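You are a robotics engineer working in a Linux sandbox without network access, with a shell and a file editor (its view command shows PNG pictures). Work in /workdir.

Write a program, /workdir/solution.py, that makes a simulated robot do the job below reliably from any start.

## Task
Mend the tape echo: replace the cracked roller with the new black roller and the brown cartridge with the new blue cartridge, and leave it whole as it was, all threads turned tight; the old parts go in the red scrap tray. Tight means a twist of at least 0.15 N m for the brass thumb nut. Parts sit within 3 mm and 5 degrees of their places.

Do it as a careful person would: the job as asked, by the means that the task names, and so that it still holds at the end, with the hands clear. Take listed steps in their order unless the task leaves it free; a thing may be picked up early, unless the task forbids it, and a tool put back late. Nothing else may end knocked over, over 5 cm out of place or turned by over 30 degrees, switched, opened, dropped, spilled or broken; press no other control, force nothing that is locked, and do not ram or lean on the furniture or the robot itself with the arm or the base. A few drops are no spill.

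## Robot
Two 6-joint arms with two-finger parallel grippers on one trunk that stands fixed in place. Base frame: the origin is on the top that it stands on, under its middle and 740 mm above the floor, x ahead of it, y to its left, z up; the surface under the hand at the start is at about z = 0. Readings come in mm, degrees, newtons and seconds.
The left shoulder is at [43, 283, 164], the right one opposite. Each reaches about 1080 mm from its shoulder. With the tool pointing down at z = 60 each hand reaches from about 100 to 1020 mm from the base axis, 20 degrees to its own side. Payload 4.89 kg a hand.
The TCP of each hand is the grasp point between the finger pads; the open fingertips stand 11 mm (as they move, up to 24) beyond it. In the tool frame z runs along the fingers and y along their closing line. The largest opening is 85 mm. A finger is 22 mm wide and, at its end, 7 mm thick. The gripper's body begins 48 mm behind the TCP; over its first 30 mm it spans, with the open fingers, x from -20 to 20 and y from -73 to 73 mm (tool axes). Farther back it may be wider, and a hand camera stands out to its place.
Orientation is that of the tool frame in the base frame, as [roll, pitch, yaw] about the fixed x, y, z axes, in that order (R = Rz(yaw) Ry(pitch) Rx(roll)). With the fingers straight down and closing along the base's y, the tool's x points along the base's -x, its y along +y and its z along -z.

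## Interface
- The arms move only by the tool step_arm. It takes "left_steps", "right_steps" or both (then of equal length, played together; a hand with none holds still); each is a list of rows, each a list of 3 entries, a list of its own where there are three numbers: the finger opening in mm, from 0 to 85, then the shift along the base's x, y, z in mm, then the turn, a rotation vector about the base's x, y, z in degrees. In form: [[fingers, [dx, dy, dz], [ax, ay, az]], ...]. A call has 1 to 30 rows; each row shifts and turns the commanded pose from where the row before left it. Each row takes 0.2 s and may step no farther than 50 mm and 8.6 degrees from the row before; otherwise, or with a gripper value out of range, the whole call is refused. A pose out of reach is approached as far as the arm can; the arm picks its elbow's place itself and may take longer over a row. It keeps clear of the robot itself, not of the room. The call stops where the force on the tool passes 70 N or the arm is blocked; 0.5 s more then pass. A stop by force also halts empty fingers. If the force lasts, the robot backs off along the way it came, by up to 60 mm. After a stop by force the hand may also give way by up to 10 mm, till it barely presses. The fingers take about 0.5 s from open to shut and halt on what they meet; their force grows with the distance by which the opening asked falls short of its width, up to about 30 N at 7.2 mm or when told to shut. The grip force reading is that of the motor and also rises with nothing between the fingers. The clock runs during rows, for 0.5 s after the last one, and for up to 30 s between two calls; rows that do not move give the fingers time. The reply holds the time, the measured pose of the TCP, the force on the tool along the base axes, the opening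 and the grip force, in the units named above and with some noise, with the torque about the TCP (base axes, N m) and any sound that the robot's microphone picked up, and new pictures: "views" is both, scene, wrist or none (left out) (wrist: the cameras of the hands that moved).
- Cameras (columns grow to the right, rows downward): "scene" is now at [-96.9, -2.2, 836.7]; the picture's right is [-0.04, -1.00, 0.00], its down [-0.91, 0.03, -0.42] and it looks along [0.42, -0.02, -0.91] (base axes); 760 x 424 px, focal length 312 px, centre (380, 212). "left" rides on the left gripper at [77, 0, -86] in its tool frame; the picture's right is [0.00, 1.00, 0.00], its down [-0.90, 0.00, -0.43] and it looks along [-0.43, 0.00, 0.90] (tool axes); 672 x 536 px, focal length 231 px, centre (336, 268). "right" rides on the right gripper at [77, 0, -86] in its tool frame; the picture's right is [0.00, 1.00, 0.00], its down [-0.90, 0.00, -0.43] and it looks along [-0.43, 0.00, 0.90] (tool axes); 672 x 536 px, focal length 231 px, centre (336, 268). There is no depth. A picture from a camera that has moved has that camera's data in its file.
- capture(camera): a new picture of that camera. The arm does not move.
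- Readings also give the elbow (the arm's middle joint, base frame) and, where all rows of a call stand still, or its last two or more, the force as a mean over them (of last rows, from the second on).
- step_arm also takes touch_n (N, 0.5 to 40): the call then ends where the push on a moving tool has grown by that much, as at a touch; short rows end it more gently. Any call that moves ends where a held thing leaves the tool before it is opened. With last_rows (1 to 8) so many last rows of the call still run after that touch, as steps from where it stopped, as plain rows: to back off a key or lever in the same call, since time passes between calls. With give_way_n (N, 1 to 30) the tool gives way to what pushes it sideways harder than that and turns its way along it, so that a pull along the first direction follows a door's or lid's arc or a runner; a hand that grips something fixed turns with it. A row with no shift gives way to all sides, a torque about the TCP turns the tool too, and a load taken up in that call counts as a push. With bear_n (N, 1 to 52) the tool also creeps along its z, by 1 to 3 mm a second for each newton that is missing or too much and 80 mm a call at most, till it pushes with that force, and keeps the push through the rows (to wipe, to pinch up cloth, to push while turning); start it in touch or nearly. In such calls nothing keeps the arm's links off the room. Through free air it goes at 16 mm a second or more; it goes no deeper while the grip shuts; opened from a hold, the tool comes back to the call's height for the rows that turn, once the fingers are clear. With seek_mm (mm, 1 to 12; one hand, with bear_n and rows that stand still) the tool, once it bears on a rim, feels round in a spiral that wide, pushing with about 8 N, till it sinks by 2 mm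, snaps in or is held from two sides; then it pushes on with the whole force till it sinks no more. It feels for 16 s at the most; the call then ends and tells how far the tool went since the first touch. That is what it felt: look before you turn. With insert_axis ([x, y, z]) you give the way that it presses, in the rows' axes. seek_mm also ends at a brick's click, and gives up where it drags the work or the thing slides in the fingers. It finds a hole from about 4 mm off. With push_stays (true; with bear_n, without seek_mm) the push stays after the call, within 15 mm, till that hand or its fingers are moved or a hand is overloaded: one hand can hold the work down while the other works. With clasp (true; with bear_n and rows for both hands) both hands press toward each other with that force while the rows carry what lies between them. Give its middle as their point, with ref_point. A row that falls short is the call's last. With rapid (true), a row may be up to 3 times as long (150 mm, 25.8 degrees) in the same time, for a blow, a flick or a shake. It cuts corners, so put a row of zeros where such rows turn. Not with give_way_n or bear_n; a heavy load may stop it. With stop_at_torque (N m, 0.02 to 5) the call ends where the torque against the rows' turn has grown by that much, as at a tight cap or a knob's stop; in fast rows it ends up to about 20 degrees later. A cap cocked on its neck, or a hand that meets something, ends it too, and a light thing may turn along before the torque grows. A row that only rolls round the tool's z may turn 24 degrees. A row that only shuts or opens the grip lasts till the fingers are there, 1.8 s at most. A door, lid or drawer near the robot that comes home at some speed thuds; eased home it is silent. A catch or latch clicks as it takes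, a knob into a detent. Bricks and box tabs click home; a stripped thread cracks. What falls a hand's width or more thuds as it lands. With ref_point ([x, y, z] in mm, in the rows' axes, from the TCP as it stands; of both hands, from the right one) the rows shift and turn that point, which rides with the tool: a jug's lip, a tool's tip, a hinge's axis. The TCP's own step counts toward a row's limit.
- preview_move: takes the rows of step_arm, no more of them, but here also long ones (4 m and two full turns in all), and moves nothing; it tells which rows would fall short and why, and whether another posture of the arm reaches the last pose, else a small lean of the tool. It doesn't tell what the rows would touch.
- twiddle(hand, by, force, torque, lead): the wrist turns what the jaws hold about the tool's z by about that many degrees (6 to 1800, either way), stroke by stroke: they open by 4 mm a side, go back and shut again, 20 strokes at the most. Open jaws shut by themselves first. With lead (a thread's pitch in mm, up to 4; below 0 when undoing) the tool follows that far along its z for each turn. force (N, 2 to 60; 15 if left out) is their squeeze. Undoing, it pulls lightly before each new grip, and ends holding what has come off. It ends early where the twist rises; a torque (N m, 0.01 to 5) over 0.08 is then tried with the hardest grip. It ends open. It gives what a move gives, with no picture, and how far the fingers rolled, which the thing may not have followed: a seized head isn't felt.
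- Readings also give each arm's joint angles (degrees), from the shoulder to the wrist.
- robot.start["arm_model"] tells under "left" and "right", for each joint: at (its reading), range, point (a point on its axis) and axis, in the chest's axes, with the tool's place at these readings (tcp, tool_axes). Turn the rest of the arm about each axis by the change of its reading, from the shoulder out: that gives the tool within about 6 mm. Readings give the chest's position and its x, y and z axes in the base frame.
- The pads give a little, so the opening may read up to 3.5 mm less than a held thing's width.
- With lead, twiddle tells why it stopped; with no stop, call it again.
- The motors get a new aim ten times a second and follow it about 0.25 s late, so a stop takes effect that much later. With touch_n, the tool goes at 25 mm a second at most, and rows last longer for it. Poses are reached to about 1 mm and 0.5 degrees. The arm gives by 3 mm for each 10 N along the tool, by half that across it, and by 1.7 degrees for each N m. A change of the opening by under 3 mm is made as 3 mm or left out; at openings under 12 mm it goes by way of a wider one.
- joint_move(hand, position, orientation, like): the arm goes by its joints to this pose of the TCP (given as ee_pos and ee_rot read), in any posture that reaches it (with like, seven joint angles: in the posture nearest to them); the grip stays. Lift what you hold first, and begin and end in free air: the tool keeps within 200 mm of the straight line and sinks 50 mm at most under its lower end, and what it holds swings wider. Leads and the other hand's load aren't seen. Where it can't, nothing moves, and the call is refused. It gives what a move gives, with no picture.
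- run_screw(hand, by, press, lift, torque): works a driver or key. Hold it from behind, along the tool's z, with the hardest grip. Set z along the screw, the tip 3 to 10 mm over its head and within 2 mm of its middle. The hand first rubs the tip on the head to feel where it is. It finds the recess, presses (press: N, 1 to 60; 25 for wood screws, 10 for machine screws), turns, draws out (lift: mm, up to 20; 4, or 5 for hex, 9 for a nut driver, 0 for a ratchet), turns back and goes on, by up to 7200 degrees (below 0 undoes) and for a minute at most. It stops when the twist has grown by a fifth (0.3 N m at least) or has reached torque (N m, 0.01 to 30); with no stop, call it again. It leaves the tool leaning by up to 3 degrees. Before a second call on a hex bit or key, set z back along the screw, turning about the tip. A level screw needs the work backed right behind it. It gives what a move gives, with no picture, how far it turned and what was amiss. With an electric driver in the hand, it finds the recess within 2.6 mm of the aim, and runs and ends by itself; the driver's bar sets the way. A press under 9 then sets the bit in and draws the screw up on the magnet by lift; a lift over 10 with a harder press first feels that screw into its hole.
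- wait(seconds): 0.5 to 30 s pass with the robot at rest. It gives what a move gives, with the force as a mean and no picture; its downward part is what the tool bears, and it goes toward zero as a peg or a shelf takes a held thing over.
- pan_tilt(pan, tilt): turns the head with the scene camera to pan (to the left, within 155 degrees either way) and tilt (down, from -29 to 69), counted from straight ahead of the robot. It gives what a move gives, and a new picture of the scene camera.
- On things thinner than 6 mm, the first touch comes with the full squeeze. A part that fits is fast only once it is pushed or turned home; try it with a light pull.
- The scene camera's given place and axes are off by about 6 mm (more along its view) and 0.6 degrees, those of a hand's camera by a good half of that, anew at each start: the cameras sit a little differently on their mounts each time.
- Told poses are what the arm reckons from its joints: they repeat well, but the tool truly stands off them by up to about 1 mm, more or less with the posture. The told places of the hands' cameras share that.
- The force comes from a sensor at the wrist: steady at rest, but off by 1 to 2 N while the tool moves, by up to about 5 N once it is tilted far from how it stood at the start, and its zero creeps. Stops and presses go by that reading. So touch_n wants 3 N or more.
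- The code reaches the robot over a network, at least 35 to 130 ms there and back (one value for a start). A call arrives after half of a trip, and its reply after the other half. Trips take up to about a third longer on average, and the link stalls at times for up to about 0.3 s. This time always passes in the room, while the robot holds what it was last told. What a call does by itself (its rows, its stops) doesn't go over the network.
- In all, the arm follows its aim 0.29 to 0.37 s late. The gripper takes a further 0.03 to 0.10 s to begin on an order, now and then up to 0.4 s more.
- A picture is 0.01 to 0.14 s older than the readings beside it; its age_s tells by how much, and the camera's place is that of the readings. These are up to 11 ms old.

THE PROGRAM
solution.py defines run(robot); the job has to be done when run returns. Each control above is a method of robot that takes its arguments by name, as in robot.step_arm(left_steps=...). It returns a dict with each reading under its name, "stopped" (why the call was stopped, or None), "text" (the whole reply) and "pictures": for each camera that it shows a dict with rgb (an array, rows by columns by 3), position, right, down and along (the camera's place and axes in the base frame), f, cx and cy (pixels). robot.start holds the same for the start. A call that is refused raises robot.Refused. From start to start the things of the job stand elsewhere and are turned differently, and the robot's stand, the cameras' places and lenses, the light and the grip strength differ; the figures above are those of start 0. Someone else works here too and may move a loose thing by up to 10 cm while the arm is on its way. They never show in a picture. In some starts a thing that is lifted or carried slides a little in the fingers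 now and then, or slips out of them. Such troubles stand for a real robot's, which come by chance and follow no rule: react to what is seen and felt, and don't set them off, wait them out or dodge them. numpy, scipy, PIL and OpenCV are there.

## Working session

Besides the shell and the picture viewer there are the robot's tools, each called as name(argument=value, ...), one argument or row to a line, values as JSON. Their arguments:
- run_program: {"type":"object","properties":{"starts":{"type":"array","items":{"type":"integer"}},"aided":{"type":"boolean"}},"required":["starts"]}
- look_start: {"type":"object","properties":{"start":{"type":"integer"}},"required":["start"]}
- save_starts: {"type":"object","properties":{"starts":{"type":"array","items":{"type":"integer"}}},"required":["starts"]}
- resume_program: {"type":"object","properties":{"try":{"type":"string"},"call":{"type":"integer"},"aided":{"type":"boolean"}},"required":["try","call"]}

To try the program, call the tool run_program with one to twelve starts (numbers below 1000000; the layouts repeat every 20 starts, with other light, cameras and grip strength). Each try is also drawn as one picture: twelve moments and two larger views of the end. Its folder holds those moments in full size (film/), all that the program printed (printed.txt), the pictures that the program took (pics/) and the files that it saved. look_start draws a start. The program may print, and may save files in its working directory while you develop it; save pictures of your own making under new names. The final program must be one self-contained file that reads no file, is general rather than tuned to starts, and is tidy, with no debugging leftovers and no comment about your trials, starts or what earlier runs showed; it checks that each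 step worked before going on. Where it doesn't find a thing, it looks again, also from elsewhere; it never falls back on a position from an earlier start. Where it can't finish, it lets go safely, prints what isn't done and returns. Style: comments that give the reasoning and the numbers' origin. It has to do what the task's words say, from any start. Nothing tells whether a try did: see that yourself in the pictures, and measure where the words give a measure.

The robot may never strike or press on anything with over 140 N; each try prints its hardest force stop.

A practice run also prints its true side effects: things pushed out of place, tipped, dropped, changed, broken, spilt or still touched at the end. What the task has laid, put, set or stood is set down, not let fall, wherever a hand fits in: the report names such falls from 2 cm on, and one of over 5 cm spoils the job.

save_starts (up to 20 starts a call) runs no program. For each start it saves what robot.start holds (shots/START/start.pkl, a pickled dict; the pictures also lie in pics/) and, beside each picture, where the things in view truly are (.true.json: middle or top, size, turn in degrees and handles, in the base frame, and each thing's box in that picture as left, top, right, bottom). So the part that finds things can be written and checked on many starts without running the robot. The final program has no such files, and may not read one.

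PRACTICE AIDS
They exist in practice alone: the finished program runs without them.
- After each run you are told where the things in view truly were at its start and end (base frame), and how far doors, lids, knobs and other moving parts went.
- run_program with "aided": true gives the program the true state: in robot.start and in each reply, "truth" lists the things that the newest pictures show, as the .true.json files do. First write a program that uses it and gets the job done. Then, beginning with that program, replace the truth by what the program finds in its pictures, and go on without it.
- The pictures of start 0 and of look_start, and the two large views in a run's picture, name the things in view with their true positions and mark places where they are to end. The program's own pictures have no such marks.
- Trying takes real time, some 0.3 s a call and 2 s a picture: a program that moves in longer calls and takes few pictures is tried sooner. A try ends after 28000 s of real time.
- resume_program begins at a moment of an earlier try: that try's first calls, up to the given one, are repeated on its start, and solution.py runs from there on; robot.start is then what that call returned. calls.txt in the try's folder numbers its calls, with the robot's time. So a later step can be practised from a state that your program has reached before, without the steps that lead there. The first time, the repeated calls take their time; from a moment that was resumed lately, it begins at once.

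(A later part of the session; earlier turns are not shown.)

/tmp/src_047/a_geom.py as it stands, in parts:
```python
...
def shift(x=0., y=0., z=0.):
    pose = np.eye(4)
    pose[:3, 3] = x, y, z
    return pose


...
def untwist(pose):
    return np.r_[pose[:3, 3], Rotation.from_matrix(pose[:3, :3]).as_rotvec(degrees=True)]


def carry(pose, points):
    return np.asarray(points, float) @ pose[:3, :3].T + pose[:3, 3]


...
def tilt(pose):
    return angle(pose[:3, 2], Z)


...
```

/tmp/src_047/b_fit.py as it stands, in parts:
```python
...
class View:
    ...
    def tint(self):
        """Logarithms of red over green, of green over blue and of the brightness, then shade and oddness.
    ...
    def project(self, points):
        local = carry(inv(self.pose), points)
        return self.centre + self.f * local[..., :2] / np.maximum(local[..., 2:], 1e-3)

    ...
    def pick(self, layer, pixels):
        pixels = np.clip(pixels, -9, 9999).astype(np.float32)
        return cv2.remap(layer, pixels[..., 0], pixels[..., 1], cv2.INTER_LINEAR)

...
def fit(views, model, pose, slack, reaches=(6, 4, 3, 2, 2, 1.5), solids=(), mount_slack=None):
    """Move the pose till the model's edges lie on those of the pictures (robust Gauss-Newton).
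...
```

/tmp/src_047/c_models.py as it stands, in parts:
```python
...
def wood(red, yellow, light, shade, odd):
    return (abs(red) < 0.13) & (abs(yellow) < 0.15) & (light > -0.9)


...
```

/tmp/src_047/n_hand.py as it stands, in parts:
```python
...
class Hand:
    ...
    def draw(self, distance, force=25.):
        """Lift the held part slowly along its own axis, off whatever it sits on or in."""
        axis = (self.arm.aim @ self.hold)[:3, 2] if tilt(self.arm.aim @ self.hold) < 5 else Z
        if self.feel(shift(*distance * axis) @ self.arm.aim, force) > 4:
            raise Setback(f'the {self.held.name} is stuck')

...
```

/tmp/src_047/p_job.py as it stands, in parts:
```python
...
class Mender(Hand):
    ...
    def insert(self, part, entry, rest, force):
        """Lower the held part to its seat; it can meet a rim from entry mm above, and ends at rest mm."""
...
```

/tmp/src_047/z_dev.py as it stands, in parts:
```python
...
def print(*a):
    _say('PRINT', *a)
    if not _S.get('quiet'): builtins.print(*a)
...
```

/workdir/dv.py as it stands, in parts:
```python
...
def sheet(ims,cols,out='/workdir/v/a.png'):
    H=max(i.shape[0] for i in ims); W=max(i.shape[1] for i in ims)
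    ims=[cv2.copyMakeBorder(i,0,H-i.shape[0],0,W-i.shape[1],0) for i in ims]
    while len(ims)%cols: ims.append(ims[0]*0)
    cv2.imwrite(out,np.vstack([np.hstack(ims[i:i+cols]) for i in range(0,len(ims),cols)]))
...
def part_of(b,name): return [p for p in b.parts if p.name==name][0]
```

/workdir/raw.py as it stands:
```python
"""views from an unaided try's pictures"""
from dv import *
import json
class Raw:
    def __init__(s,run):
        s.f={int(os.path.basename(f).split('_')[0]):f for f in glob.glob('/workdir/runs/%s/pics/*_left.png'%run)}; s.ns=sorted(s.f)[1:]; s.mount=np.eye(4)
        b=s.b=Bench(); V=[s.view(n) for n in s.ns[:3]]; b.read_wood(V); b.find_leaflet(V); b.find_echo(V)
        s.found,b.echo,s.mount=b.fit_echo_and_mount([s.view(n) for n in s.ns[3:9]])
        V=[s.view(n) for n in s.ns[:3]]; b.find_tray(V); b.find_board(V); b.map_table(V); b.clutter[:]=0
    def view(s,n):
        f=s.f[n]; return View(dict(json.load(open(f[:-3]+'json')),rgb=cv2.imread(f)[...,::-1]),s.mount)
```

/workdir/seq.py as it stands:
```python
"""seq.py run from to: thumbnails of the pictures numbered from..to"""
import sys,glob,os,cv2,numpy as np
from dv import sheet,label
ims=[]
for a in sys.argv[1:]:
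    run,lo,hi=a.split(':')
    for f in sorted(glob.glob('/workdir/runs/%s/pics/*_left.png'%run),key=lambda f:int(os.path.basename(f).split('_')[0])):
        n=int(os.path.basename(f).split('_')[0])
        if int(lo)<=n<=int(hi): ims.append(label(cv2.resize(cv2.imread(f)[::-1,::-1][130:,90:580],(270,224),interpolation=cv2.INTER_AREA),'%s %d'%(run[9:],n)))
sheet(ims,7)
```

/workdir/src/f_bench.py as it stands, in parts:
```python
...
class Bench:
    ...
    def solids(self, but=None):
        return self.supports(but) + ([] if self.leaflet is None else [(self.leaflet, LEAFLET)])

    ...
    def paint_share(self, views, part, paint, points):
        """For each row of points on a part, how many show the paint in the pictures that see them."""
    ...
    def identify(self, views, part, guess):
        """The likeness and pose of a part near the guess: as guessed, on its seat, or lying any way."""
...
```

View /workdir/v/b.png

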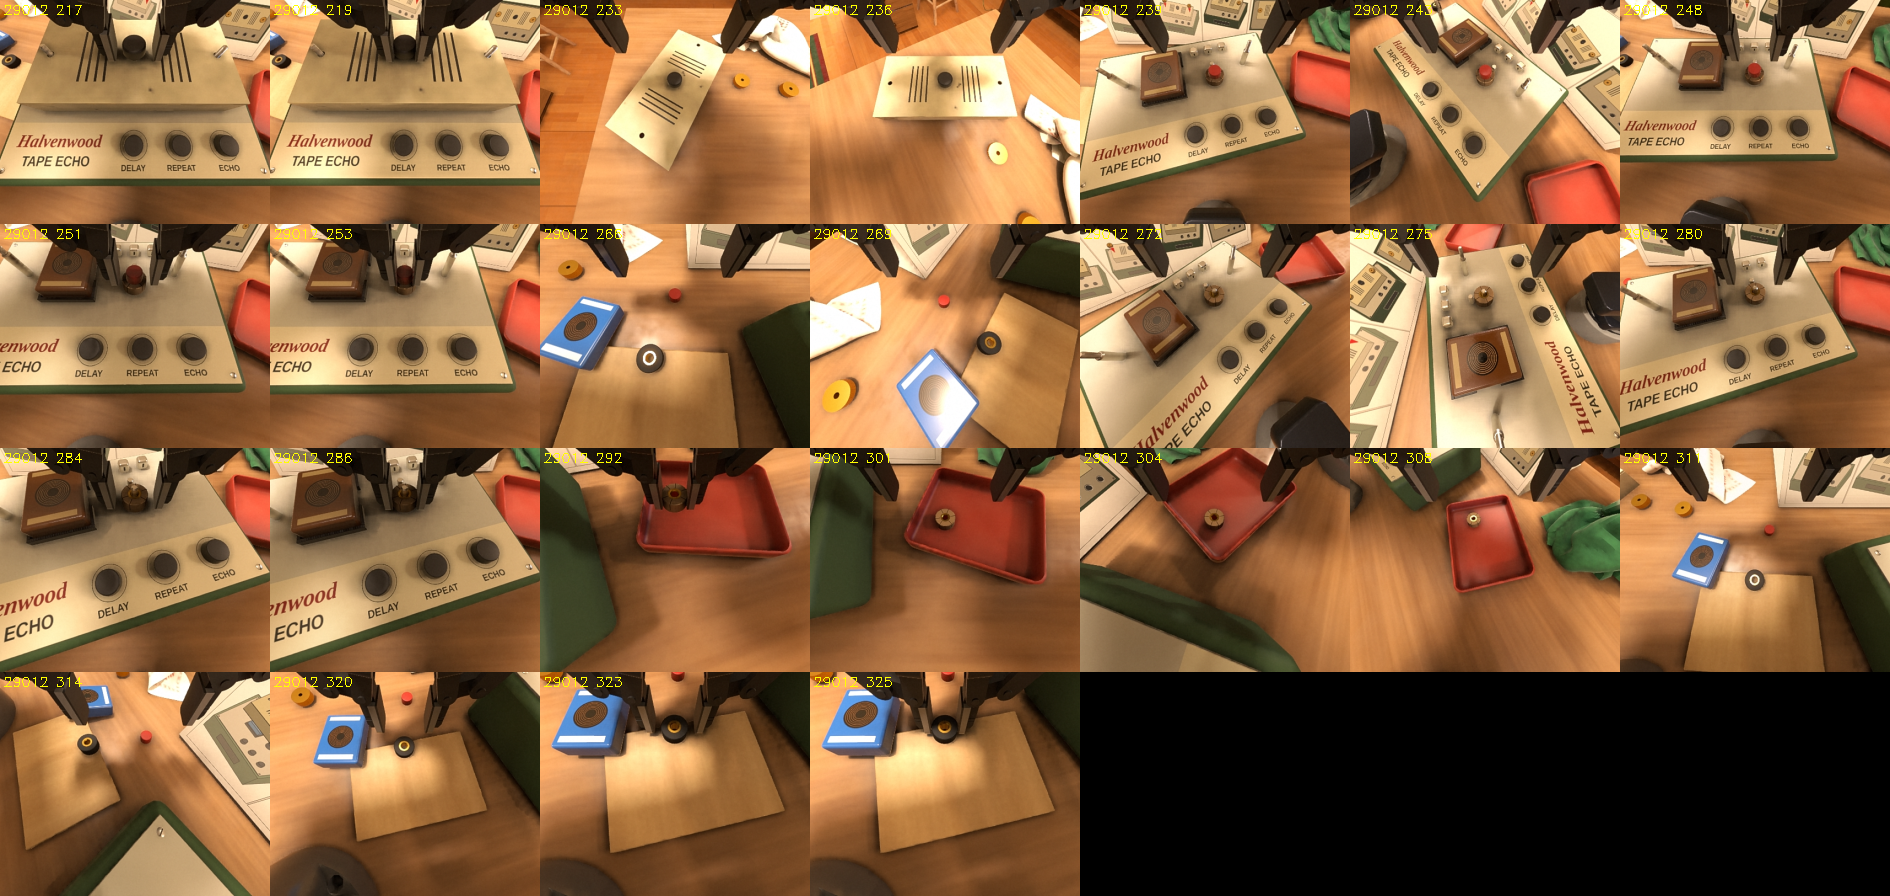

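View /workdir/v/a.png

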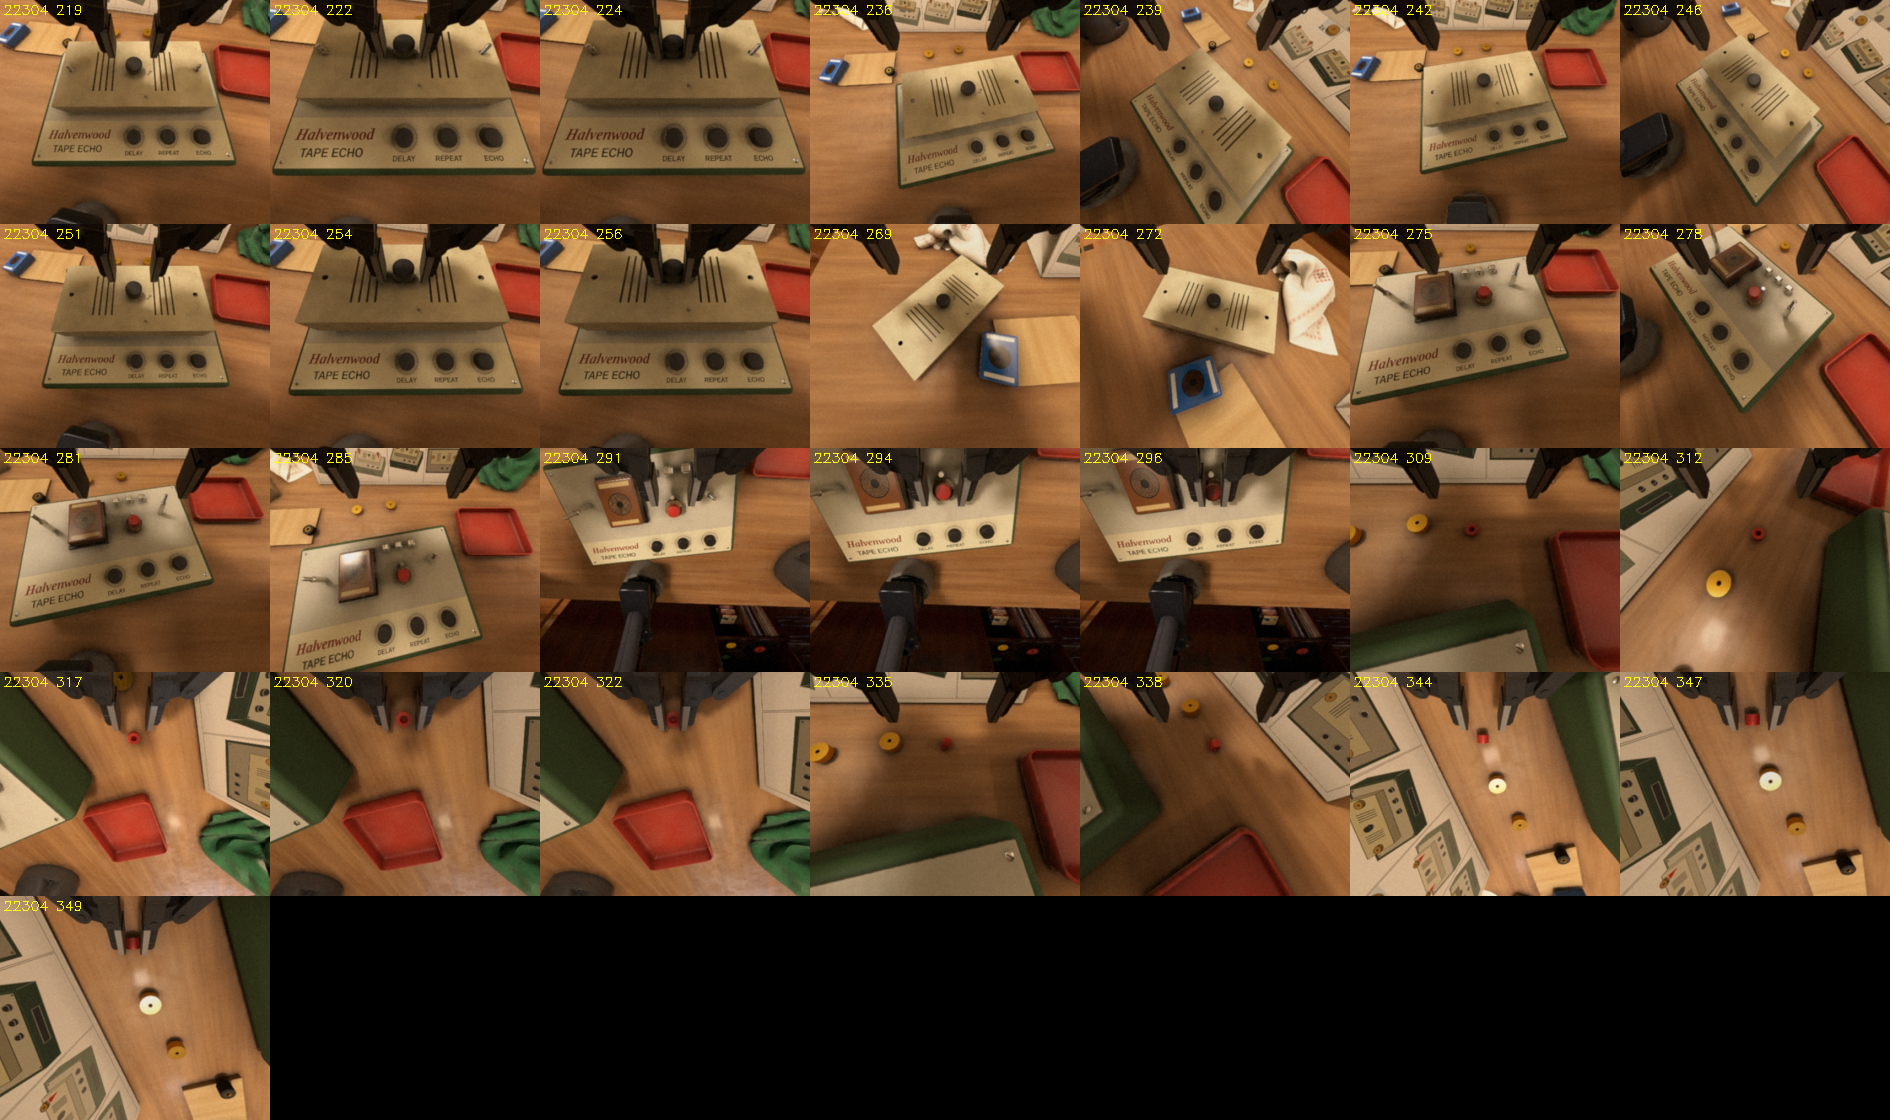

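```bash
cd /workdir; python3 seq.py 047_start29012:325:400; cp v/a.png v/b.png;  python3 seq.py 047_start22304:350:512
```

```text
(no output)
```

View /workdir/v/b.png

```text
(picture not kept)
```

View /workdir/v/a.png

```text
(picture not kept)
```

```bash
cd /workdir; cat src/p_job.py; cat src/c_models.py
```

```text
# ---------------------------------------------------------------------------------------------
# The job
# ---------------------------------------------------------------------------------------------

class Mender(Hand):
    PITCH = 0.8  # of the studs' thread, mm
    STROKE = 320  # degrees that the wrist rolls between two grips on a nut
    TIGHT = 0.22  # N m that must be felt: the 0.15 asked for, and the noise of the wrist's sensor
    SNUG = 0.35  # N m to aim at, since a thread comes undone with less twist than went into it

    # ----- getting ready

    def stow(self):
        """One arm does the job. The other points back and outward, where its shoulder is least in the way."""
        for limb in (self.idle, self.arm):
            limb.go(raised(limb.aim, 470 - limb.aim[2, 3]))
        self.idle.swing_to(-145, 520)

    def survey(self):
        """Find the echo, the tray, the board, the new parts and the free table."""
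        arm, bench = self.arm, self.bench
        views = self.overview(self.HIGH)
        if not views:
            raise Setback('the hand gets no view of the table')
        bench.read_wood(views)
        bench.find_leaflet(views)
        if not bench.find_echo(views) and not bench.find_echo(self.overview(self.LOW)):
            raise Lost('the tape echo is not to be seen')
        for part in (bench.cover, *bench.nuts):
            part.pose = bench.seat(part)
        bench.map_table(views)
        self.calibrate()
        for view in views:
            view.pose = view.told @ arm.mount
        bench.find_leaflet(views)
        bench.find_tray(views)
        bench.find_board(views)
        for part in (bench.cartridges[1], bench.rollers[1]):
            self.search(part, views, bench.board if bench.board is not None else bench.echo)
        bench.map_table(views)

    def calibrate(self):
        """Measure the camera's seat on the hand, and the echo's pose, from pictures all round it."""
        bench, views = self.bench, []
        for x, y, z, yaw, pitch in ((10, -30, 215, -90, 0), (50, 0, 240, 0, 0), (-10, 0, 205, 0, -20),
                                    (70, 0, 205, 0, 20), (20, 0, 185, 0, 0), (10, 30, 215, 90, 0)):
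            tool = bench.echo @ standing((x, y, z), yaw) @ turn(Y, pitch) @ DOWN
            views += self.look_from(self.cleared(tool))
        found, echo, mount = bench.fit_echo_and_mount(views)
        note('calibrate', 'echo', found, echo, untwist(mount))
        if found < 0.65:
            raise Setback('the tape echo does not match its pictures')
        bench.echo, self.arm.mount = echo, mount
        for part in (bench.cover, *bench.nuts, bench.cap, bench.rollers[0], bench.cartridges[0]):
            part.pose = bench.seat(part)

    def attempt(self, step):
        """Do a step, and begin it afresh after a setback."""
        self.misses.clear()
        for _ in range(10):
            try:
                return step()
            except Lost:
                raise
            except Setback as setback:
                print(f'Trying again: {setback}.')
            with contextlib.suppress(Setback):
                self.recover()
        raise Setback('too many setbacks')

    def recover(self):
        """Get back to an empty hand in free air. A part that cannot be parked is set down where it is."""
        if self.is_holding():
            with contextlib.suppress(Setback):
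                self.draw(10)
                return self.park()
        if self.is_holding():
            with contextlib.suppress(Setback):
                self.feel(raised(self.arm.aim, -self.arm.aim[2, 3]), 4)
        if self.held:
            part, self.held = self.held, None
            part.pose, part.fell = self.arm.pose @ self.hold, True
            ground = height_map(self.bench.supports(part))[cell_of(part.pose[:3, 3])]
            part.pose[2, 3] = min(part.pose[2, 3], ground + part.kind.foot)
            self.arm.fingers(min(85, round(float(self.arm.read('width'))) + 12))
        back = self.arm.line(self.arm.aim, self.arm.aim @ shift(z=-30), 10)
        if self.arm.can_follow(back):
            self.arm.run(back)

    # ----- the nuts

    def grip_for_strokes(self, nut, way):
        """Grip a nut on its stud with the wrist at the start of a stroke; way is 1 to undo, -1 to do up."""
        nut.pose = standing(nut.pose[:3, 3], heading(self.bench.echo))
        joints = self.arm.solve(nut.pose @ NUT.grip())
        if joints is None:
            raise OutOfReach(f'the arm cannot get at the {nut.name}')
        roll = joints[5] * self.arm.axes[5, 2]
        self.grasp(nut, NUT.grip(-way * self.STROKE / 2 - roll), NUT.width, 38)

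    def roll(self, degrees, pace, lead=0., **options):
        """Roll the wrist by pace degrees a row, rising by lead mm a turn. Returns why it stopped, or None."""
        turns = np.linspace(0, degrees, int(np.ceil(abs(degrees) / pace)) + 1)[1:]
        return self.arm.run([raised(self.arm.aim, lead * by / 360) @ turn(Z, -by) for by in turns], **options)

    def stroke(self, way, torque):
        """Turn the nut through one stroke, following the thread. Returns whether it resisted, and the mean load."""
        load = self.arm.read('contact_force')
        stopped = self.roll(way * self.STROKE, 23, self.PITCH, stop_at_torque=torque)
        return bool(stopped), (load + self.arm.read('contact_force')) / 2

    def swing_back(self, nut, way, side_load):
        """Open, roll back to the start of a stroke, and grip again.

        The hand also gives way to the side load of the last stroke (the arm yields 0.15 mm a
        newton), so that it comes to turn about the stud's true axis and does not shove the echo.
        """
        start = shift(*np.clip(0.1 * side_load[:2], -0.6, 0.6)) @ self.arm.aim
        nut.pose = start @ self.hold
        back = way * self.STROKE / 2 + self.arm.joints[5] * self.arm.axes[5, 2]
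        turns = np.linspace(0, back, int(np.ceil(abs(back) / 23)) + 1)
        self.arm.follow([start] + [start @ turn(Z, by) for by in turns], [36] * (len(turns) + 1))
        self.pinch(nut, NUT.width)

    def loosen(self, nut):
        """Break a nut's hold slowly, since in a fast stroke the pads can ride over its knurls.

        They come every 45 degrees, so a nut that follows for 60 with hardly any twist is loose.
        """
        for _ in range(20):
            self.roll(60, 2)
            self.swing_back(nut, 1, ORIGIN)
            tight = self.roll(60, 5, stop_at_torque=0.1)
            self.swing_back(nut, 1, ORIGIN)
            if not tight:
                return
        self.let_go()
        raise Setback('the nut does not come loose')

    def pulls_free(self):
        """Whether the gripped nut follows a light pull; on its thread it holds back by 3 N a mm."""
        arm, gripped = self.arm, self.arm.aim
        at_rest = arm.read('contact_force')[2]
        for up in (2.5, 5):
            arm.follow([raised(gripped, up)] * 3)
            if at_rest - arm.read('contact_force')[2] > 2.5:
                arm.follow([gripped] * 2)
                return False
        return True

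    def unscrew(self, nut):
        """Turn a nut till it is free, and lift it off its stud. The thread is 5 mm long."""
        undone = self.bench.offset(nut)[1]
        self.grip_for_strokes(nut, 1)
        self.loosen(nut)
        for _ in range(12):
            resisted, load = self.stroke(1, 0.2)
            if resisted:
                break
            undone += self.PITCH * self.STROKE / 360
            if undone > 3.3 and self.pulls_free():
                return self.draw(16, 12)
            self.swing_back(nut, 1, load)
        self.let_go()
        raise Setback('the nut does not come free')

    def on_stud(self, nut):
        aside, up, askew = self.bench.offset(nut)
        return aside < 3.5 and up < 12 and askew < 15

    def remove_nut(self, nut):
        self.locate(nut)
        if self.on_stud(nut):
            self.unscrew(nut)
        elif self.on_table(nut):
            return
        else:
            self.take(nut)
            self.draw(20)
        self.park()
        self.locate(nut)

    def tighten(self, degrees, torque):
        return 'rose to the torque asked' in self.arm.twiddle(by=degrees, force=30, torque=torque, lead=self.PITCH)

    def fit_nut(self, nut):
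        """Start a nut on its stud, run it down and tighten it."""
        self.locate(nut)
        if not self.on_stud(nut):
            self.take(nut)
            self.draw(15)
            self.insert(nut, 14, 5.5, 6)
            self.let_go()
            self.locate(nut)
            if not self.on_stud(nut):
                raise Setback('the nut is not on its stud')
        self.grip_for_strokes(nut, -1)
        for _ in range(12):
            resisted, load = self.stroke(-1, 0.1)
            if resisted:
                break
            self.swing_back(nut, -1, load)
        nut.pose, self.held = self.arm.aim @ self.hold, None
        self.arm.fingers(36)
        self.arm.go(self.bench.seat(nut) @ NUT.grip())
        if not any(self.tighten(200, self.TIGHT) for _ in range(3)):
            raise Setback('the nut does not get tight')
        self.tighten(40, self.SNUG)  # weak fingers slip before that, which does no harm
        self.arm.fingers(38)
        self.verify_seated(nut, 1.5)

    # ----- the other parts

    def on_table(self, part):
        """Whether a part lies on the table, clear of the echo; a large one, which could hide them, of all things."""
        points = carry(part.pose, part.kind.points)
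        others = [(self.bench.echo, ECHO)] if part.kind.is_round else self.bench.supports(part)
        return points[:, 2].min() < 12 and clearance(points, others) > 3

    def lift_out(self, part):
        """Take a part, and draw it clear of any post, stud or bracket."""
        part.fell = False
        self.take(part)
        on_echo = part.pose[2, 3] > DECK
        self.draw(52 if on_echo and part.kind is COVER else 24 if on_echo else 15, 40 if part.kind is CAP else 20)

    def remove(self, part):
        self.locate(part)
        if not self.on_table(part):
            self.lift_out(part)
            self.park()
            self.locate(part)

    def look_at_tray(self):
        bench = self.bench
        if bench.tray is None or not bench.find_tray(self.close_views(bench.tray[:3, 3], 70, 140, 1)):
            if not any(bench.find_tray(self.overview(places)) for places in (self.HIGH, self.LOW)):
                raise Lost('the scrap tray is not to be seen')

    def must_leave_room(self, part):
        """The roller keeps to one end of the tray as long as the cartridge is still to come."""
        return part.kind.is_round and not self.bench.in_tray(self.bench.cartridges[0])

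    def is_scrapped(self, part):
        """Whether a part lies where it should in the tray, going by fresh pictures of both."""
        self.locate(part)
        if part.pose[2, 3] > DECK:
            return False
        self.look_at_tray()
        in_the_way = self.must_leave_room(part) and abs((inv(self.bench.tray) @ part.pose)[1, 3]) < 28
        return self.bench.in_tray(part) and not in_the_way

    def place_in_tray(self):
        """The tool's pose that lays the held part on the tray's floor."""
        bench = self.bench
        local = carry(inv(bench.tray), CELLS)
        empty = (abs(local[..., :2]) < (56, 71)).all(2) & (bench.heights(self.held) < TRAY_FLOOR + 1)
        if self.must_leave_room(self.held):
            empty &= local[..., 1] * np.sign(carry(inv(bench.tray), bench.echo[:3, 3])[1]) > 18
        for margin in (6, 3):
            tool = self.landing(empty, TRAY_FLOOR, margin)
            if tool is not None:
                return tool
        raise Setback('there is no room in the tray')

    def scrap(self, part):
        bench = self.bench
        if bench.tray is None:
            self.look_at_tray()
        if not self.is_scrapped(part) or part.fell:
            self.lift_out(part)
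            tool = self.place_in_tray()
            self.travel(raised(tool, self.OVER))
            view = self.look()
            tray, found = fit([view], tray_edges, bench.tray, FLAT, (8, 6, 4, 3, 2), bench.loose())
            note('tray', 'red scrap tray', found, tray, untwist(inv(bench.tray) @ tray))
            if found < 0.3 or norm((tray - bench.tray)[:2, 3]) > 6:
                self.look_at_tray()
                tool = self.place_in_tray()
            if self.lower(tool) > 12:
                raise Setback(f'something is in the way of the {part.name}')
            self.let_go()
            if not self.is_scrapped(part):
                raise Setback(f'the {part.name} is not in the tray')

    def scrap_cartridge(self, cartridge):
        """Look first how the roller lies by now, since the cartridge needs most of the tray."""
        if cartridge.fell:  # it may have landed on the roller
            self.remove(cartridge)
        self.scrap(self.bench.rollers[0])
        self.scrap(cartridge)

    def insert(self, part, entry, rest, force):
        """Lower the held part to its seat; it can meet a rim from entry mm above, and ends at rest mm."""
        arm, bench = self.arm, self.bench
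        self.travel(raised(bench.seat(part) @ inv(self.hold), entry + 12))
        view = self.look()
        self.check_hold(view)
        self.check_echo([view], part)
        goal = bench.seat(part) @ inv(self.hold)
        if angle(goal[:3, 2], -Z) > 16 or abs(self.hold[0, 3]) > 9:
            raise Setback('it has shifted too far in the fingers')
        arm.go(raised(goal, entry + 5))
        short = self.feel(raised(goal, rest - 3), 4, 5)
        note('insert', part.name, short - 3, arm.pose @ self.hold)
        if short > 3 + 2.5:
            stopped = arm.run([arm.aim] * 3, bear_n=force, seek_mm=4, insert_axis=[0, 0, -1])
            short = (arm.pose[2, 3] - goal[2, 3]) - rest + 3
            note('seek', part.name, short - 3, arm.pose @ self.hold)
            if short > 3 + 3 or 'left the tool' in (stopped or ''):
                raise Setback('it does not go in')

    def is_seated(self, part, height):
        aside, up, askew = self.bench.offset(part)
        return aside < 2.2 and -4 < up < height and askew < 3.5

    def verify_seated(self, part, height):
        self.locate(part)
        note('seated', part.name, 0, part.pose, self.bench.offset(part))
        if not self.is_seated(part, height):
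            raise Setback('it does not sit in its place')

    def install(self, part):
        self.locate(part)
        if not self.is_seated(part, 2) or part.fell:
            self.lift_out(part)
            self.insert(part, 17 if part.kind is COVER else 22 if part.kind.is_round else 8, 0, 6)
            self.let_go()
            self.verify_seated(part, 2)

    def fit_cap(self, cap):
        """Start the cap on the post, then press it home with the shut fingertips.

        It stands only 1 mm higher before it snaps in, so the sound has to tell.
        """
        self.locate(cap)
        self.lift_out(cap)
        self.arm.heard = ''
        self.insert(cap, 8, 1.5, 8)
        self.let_go()
        top = self.bench.seat(cap) @ shift(z=CAP.shape[0, 1, 2] + fingertip(0)) @ DOWN
        self.travel(raised(top, 15), 0)
        self.feel(raised(top, -18), 40, np.inf)
        note('press', cap.name, 0, self.arm.pose)
        self.arm.go(raised(top, 25), pace=10)
        if 'snap' not in self.arm.heard and 'click' not in self.arm.heard:
            raise Setback('the cap did not click')
        self.verify_seated(cap, 2)

    # ----- all of it

    def steps(self):
        """Each step first looks whether it is done already, so doing one again is a check on it."""
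        bench = self.bench
        (old_roller, new_roller), (old_cartridge, new_cartridge) = bench.rollers, bench.cartridges
        plan = [*(('take off', self.remove_nut, nut) for nut in bench.nuts),
                ('take off', self.remove, bench.cover), ('pull off', self.remove, bench.cap),
                ('scrap', self.scrap, old_roller), ('fit', self.install, new_roller),
                ('click on', self.fit_cap, bench.cap),
                ('scrap', self.scrap_cartridge, old_cartridge), ('fit', self.install, new_cartridge),
                ('put on', self.install, bench.cover), *(('tighten', self.fit_nut, nut) for nut in bench.nuts),
                ('check on', self.scrap, old_roller), ('check on', self.scrap, old_cartridge)]
        return [('stow the idle arm', self.stow), ('find the things', self.survey)] + [
            (f'{verb} the {part.name}', functools.partial(step, part)) for verb, step, part in plan]

    def withdraw(self):
        """Leave the hand empty, and high above the work."""
        with contextlib.suppress(Setback):
            self.recover()
        with contextlib.suppress(Setback):
            self.travel(self.cleared(standing(self.HIGH[1][:3]) @ DOWN), 85)


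def run(robot):
    mender = Mender(robot)
    to_do = mender.steps()
    try:
        while to_do:
            mender.attempt(to_do[0][1])
            note('done', to_do[0][0])
            to_do.pop(0)
        print('The tape echo is mended, and the old parts are in the tray.')
    except Exception as trouble:  # whatever it is, the hand has to let go safely
        note('trace', traceback.format_exc())
        print(f'Stopped: {trouble}. Not done: ' + '; '.join(name for name, _ in to_do) + '.')
    mender.withdraw()


# ---------------------------------------------------------------------------------------------
# The tape echo. Its frame lies on the table under its middle: x to the back, y to the left.
# All measures (mm) were taken from calibrated pictures of the device and its parts.
# ---------------------------------------------------------------------------------------------

DECK = 80.
CONTROLS = [np.array([-54.9, y, DECK]) for y in (0, -45, -90)]
ECHO = boxes((-90, 90, -135, 135, 0, DECK), (-65, -45, -100, 10, DECK, 92),  # body, controls
             (25, 31, 82, 88, DECK, 130), (25, 31, -88, -82, DECK, 130),  # studs
             (9, 13, -40, -36, DECK, 105), (24, 30, -41, -35, DECK, 96),  # roller post, capstan
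             (51, 63, -66, -10, DECK, 96),  # tape heads
             *[(28 + s * 34, 28 + s * 36.5, 3.6, 60.4, DECK, 88) for s in (1, -1)],  # cartridge brackets
             *[(28 + s * 12, 28 + s * 34, y, y + 2.6, DECK, 88) for s in (1, -1) for y in (3.6, 57.8)])
TRAY_FLOOR = 4.
TRAY = boxes((-60, 60, -75, 75, 0, TRAY_FLOOR), *[(s * 56, s * 60, -75, 75, 0, 25) for s in (1, -1)],
             *[(-60, 60, s * 71, s * 75, 0, 25) for s in (1, -1)])
BOARD = boxes((-50, 50, -75, 75, 0, 8))
# The leaflet is an A3 sheet that leans back by 30 degrees; its frame lies at the middle of its foot.
LEAFLET = boxes(*[(x, 195, -210, 210, 0, min(265, (x + 20) * np.sqrt(3))) for x in range(0, 160, 20)])
LEAFLET_FACE = turn(Y, -60)


def deck_edges(eye):
    """What is printed or fixed on the deck and shows with the cover on or off."""
    found = [rectangle(DECK * Z, 82, 126.8, LIGHT, 5, 4)]
    for place in CONTROLS:
        found += [circle(place, 13.3, STRIPE, 32, 0.3), cylinder(eye, place + 2.6 * Z, 9.25, 8, DARK, 24)]
    return np.vstack(found)


def tray_edges(eye):
    """The foot of the walls that face the eye, and the rim of the others."""
    rim, foot = (rectangle(z * Z, 58.3, 73.4, ANY, 6, 8) for z in (24.8, 3))
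    facing = ((eye - rim[:, :3]) * rim[:, 6:9]).sum(1) > 0.1 * eye[2]
    return np.vstack([rim[~facing], foot[facing]])


def board_edges(eye):
    return rectangle(8 * Z, 50, 75, LIGHT, 6, 3)


def leaflet_edges(eye):
    """The sheet's outline, the lines between its panels and the frame in the last one."""
    found = [rectangle(159 * X, 149, 210, ANY, 12), rectangle(np.array([73, -149, 0]), 32, 45, DARK, 12),
             segment((148, -200, 0), (148, 200, 0), X, ANY, 12)]
    return np.vstack(found + [segment((20, y, 0), (278, y, 0), Y, STRIPE, 12, 1.) for y in (-100, 0, 100)])


def placed(model, pose):
    """A model's edges in the frame in which it has this pose."""
    def edges(eye):
        rows = model(carry(inv(pose), eye))
        rows[:, :9] = (rows[:, :9].reshape(-1, 3) @ pose[:3, :3].T).reshape(-1, 9)
        rows[:, :3] += pose[:3, 3]
        return rows
    return edges


def joined(*models):
    return lambda eye: np.vstack([model(eye) for model in models])


# ---------------------------------------------------------------------------------------------
# The loose parts. A part's frame lies where the pads pinch it, with the echo's axes when seated.
# ---------------------------------------------------------------------------------------------


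def nut_edges(eye):
    """A knurled wheel with a bore, and a hub underneath."""
    found = [cylinder(eye, ORIGIN, 12.9, 9.1, ANY, 40, crease=True)]
    if eye[2] > 30:
        found.append(circle(4.55 * Z, 2.6, ANY, 10))
    if eye[2] < -30:
        found.append(circle(-8.15 * Z, 2.6, ANY, 10))
    return np.vstack(found)


def cap_edges(eye):
    return cylinder(eye, ORIGIN, 8, 10, ANY, 32, crease=True)


def roller_edges(eye, is_black):
    """A tyre round a brass bush. The perished one is tan, and no darker than the table."""
    found = [cylinder(eye, ORIGIN, 12.3, 13, DARK if is_black else ANY, 40, crease=not is_black)]
    if abs(eye[2]) > 30:
        found.append(circle(6.5 * np.sign(eye[2]) * Z, 6.2, ANY, 16))
    return np.vstack(found)


def cartridge_edges(eye):
    """A rounded box with two labels and a reel on top."""
    found = [block(eye, ORIGIN, (33.2, 25.5, 10), ANY, 3, 4.6)]
    if eye[2] > 30:
        found += [rectangle(np.array([x, 0, 10]), 2.8, 19.1, LIGHT, 4, 0.8) for x in (-25.7, 25.7)]
        found.append(circle(10 * Z, 15.4, DARK, 24))
    return np.vstack(found)


def cover_marks(eye):
    """The cover's mushroom knob and the eight slots in its lid."""
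    found = [cylinder(eye, ORIGIN, 10.7, 9.8, DARK, 32)]
    for y in (-52, -44, -36, -28, 28, 36, 44, 52):
        found += [segment((-27, y, -11.5), (27, y, -11.5), Y, STRIPE, 4, 1.),
                  samples(np.array([[-29.9, y, -11.5], [29.9, y, -11.5]]), Y, [-X, X], DARK)]
    return np.vstack(found)


def cover_edges(eye):
    outline = block(eye, -29.4 * Z, (50, 100, 18), ANY, 8)
    return np.vstack([outline, cover_marks(eye)]) if eye[2] > 10 else outline


# A paint tells a part's pixels by their tint against the table's wood (see View.tint), by their
# shade (how much darker they are than what lies round them) and by how odd their hue is there.
def brass(red, yellow, light, shade, odd):
    glaring = (yellow < -0.33) & (light > 0.25)
    return ((yellow > 0.45) & (red < 0.25)) | glaring


def scarlet(red, yellow, light, shade, odd):
    return (red > 0.35) & (yellow < 0.2)


def blue(red, yellow, light, shade, odd):
    return (yellow < -0.42) & (red < -0.3) & (light < 0.3)


def black(red, yellow, light, shade, odd):
    return (light < -0.45) & (shade > 0.45) & (red + yellow < -0.05)


def brown(red, yellow, light, shade, odd):
    return ((shade > 0.18) | (odd > 0.14)) & (red > -0.1) & (red < 0.28) & (yellow > -0.1) & (yellow < 0.3)


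def wood(red, yellow, light, shade, odd):
    return (abs(red) < 0.13) & (abs(yellow) < 0.15) & (light > -0.9)


def tan(*tint):
    return brown(*tint) | wood(*tint)


def bush(red, yellow, light, shade, odd):
    """The brass in a roller's bore: it lies in shade, so it is duller than a nut."""
    return brass(red, yellow, light, shade, odd) | ((yellow - red > 0.2) & (odd > 0.16))


class Kind:
    """What all parts of one make have in common."""

    def __init__(self, edges, paint, shape, width, depth, is_round=True, two_sided=False):
        self.edges, self.paint, self.shape = edges, paint, boxes(*shape)
        # The paints by which it is spotted, and how wide their patches are. Tan is much like the table.
        self.marks = [(bush, 12), (brown, width)] if paint is tan else [(paint, width)]
        self.width = width  # between the pads
        self.depth = depth  # how far below the part's origin the fingertips go
        self.sides = (0, 3, -3, 7, -7) + (16, -16) * (width > 40)  # how far off their middle the pads can take it
        self.is_round, self.two_sided = is_round, two_sided
        self.foot = -self.shape[:, 0, 2].min()
        self.points = hull_points(self.shape, 12)
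        if is_round:
            flat = self.points[:, :2]
            flat[:] = unit(flat) * abs(flat).max(1, keepdims=True)

    def attitudes(self):
        """Ways to lie, level or propped up, from which an edge fit reaches any other."""
        axes, tilts = ((Y,), (30, 60, 90, 145)) if self.is_round else ((X, Y), (25, 55, 90, 145))
        faces = [turn(axis, by) for axis in axes for by in tilts]
        turned = [turn(Z, yaw) @ face for face in faces for yaw in range(0, 360, 15)]
        spins = (0,) if self.is_round else range(0, 180, 10)
        return [turn(Z, spin) @ turn(Y, flip) for spin in spins for flip in (0, 180)] + turned

    def grip(self, spin=0., pitch=0., depth=None, side=0.):
        """The tool's pose in the part's frame; without pitch it comes straight from above."""
        reach = fingertip(self.span(spin)) - (self.depth if depth is None else depth)
        return turn(Z, spin) @ turn(Y, pitch) @ shift(side, 0, reach) @ DOWN

    def span(self, spin):
        """The width between the pads; only a cartridge is wider one way than the other."""
        return 2 * self.shape[0, 1, 0] if abs(wrap(spin, 180)) > 45 else self.width


NUT = Kind(nut_edges, brass, [(-13, 13, -13, 13, -4.6, 4.6), (-6, 6, -6, 6, -8.15, 0)], 26, 5.8)
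CAP = Kind(cap_edges, scarlet, [(-8, 8, -8, 8, -5, 5.5)], 16, 3.8)
ROLLERS = [Kind(functools.partial(roller_edges, is_black=paint is black), paint,
                [(-12.3, 12.3, -12.3, 12.3, -6.5, 6.5)], 24, 4.8, two_sided=True) for paint in (tan, black)]
CARTRIDGES = [Kind(cartridge_edges, paint, [(-33, 33, -25, 25, -10, 10)], 50, 3, is_round=False)
              for paint in (brown, blue)]
COVER = Kind(cover_edges, black, [(-10.7, 10.7, -10.7, 10.7, -5, 5), (-50, 50, -100, 100, -47.4, -11.4)],
             21, 8.5, is_round=False)


class Part:
    """One loose part: its place on the echo, and where it was last seen (None if unknown)."""

    def __init__(self, name, kind, seat):
        self.name, self.kind, self.seat, self.pose = name, kind, shift(*seat), None
        self.fell = False  # if so, it is set down afresh even where it has landed well
```

```bash
cd /workdir; cat > /tmp/d1.py <<'E'
import sys; sys.path.insert(0,'/workdir')
from raw import *
def mk(run):
    R=Raw.__new__(Raw); R.f={int(os.path.basename(f).split('_')[0]):f for f in glob.glob('/workdir/runs/%s/pics/*_left.png'%run)}
    return Raw(run)
ims=[]
for run,name,guess,pair,hov in (('047_start29012','new roller',(185,668,7),(351,354),359),('047_start22304','red cap',(414,-107,6),(476,479),485)):
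    R=Raw(run); b=R.b; p=part_of(b,name); print(run,R.found,untwist(R.mount),b.wood)
    V=[R.view(n) for n in pair]
    l,pose=b.identify(V,p,shift(*guess)); print('identify',l,pose[:3,3],tilt(pose))
    p.pose=pose; v=R.view(hov)
    for vv in V+[v]:
        q,f=fit([vv],p.kind.edges,pose,[2,2,.05,.1,.1,2],(3,2,1.5),b.solids(p))
        core=carry(q,.7*p.kind.points[norm(p.kind.points,axis=1)<p.kind.width])
        print(' edges',round(f,2),'paint',b.paint_share([vv],p,p.kind.paint,core[None])[0].round(2),(q-pose)[:3,3],'tint',np.median(vv.pick(vv.tint[...,:3],vv.project(core[None]))[0],axis=0)-b.wood[:3],np.median(vv.pick(vv.tint[...,3],vv.project(core[None]))[0]))
        ims.append(draw(vv,p.kind.edges,q,sc=4,crop=300))
sheet(ims,3)
E
python3 /tmp/d1.py
```

```text
047_start29012 0.941889844928686 [-0.24 -0.47  5.4  -0.1  -0.29  0.01] [0.22 0.4  5.06 0.   0.  ]
identify 0.818990651519126 [184.17 667.71   6.5 ] 9.390733918833064e-05
 edges 0.99 paint 0.05 [-0.28 -0.33 -0.  ] tint [ 0.06 -0.   -1.71] 0.8941325
 edges 1.0 paint 0.23 [0.07 0.22 0.  ] tint [ 0.04 -0.04 -1.49] 0.72945964
 edges 0.99 paint 0.03 [-0.51 -0.23 -0.  ] tint [ 0.07  0.03 -1.83] 0.8855305
047_start22304 0.8527351680050459 [-1.6  -3.22 -3.04  0.29 -0.38  0.01] [0.38 0.48 4.7  0.   0.  ]
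identify 0.877409830782276 [ 414.35 -106.01    5.61] 179.9999470385
 edges 0.91 paint 0.56 [ 0.05  0.15 -0.  ] tint [ 0.75 -0.06 -0.87] 0.35502124
 edges 0.86 paint 0.57 [-0.04 -0.17 -0.  ] tint [ 0.78 -0.09 -0.82] 0.37742513
 edges 0.72 paint 0.07 [ 0.11 -0.24  0.  ] tint [ 0.07 -0.31  0.34] -0.18497728
```

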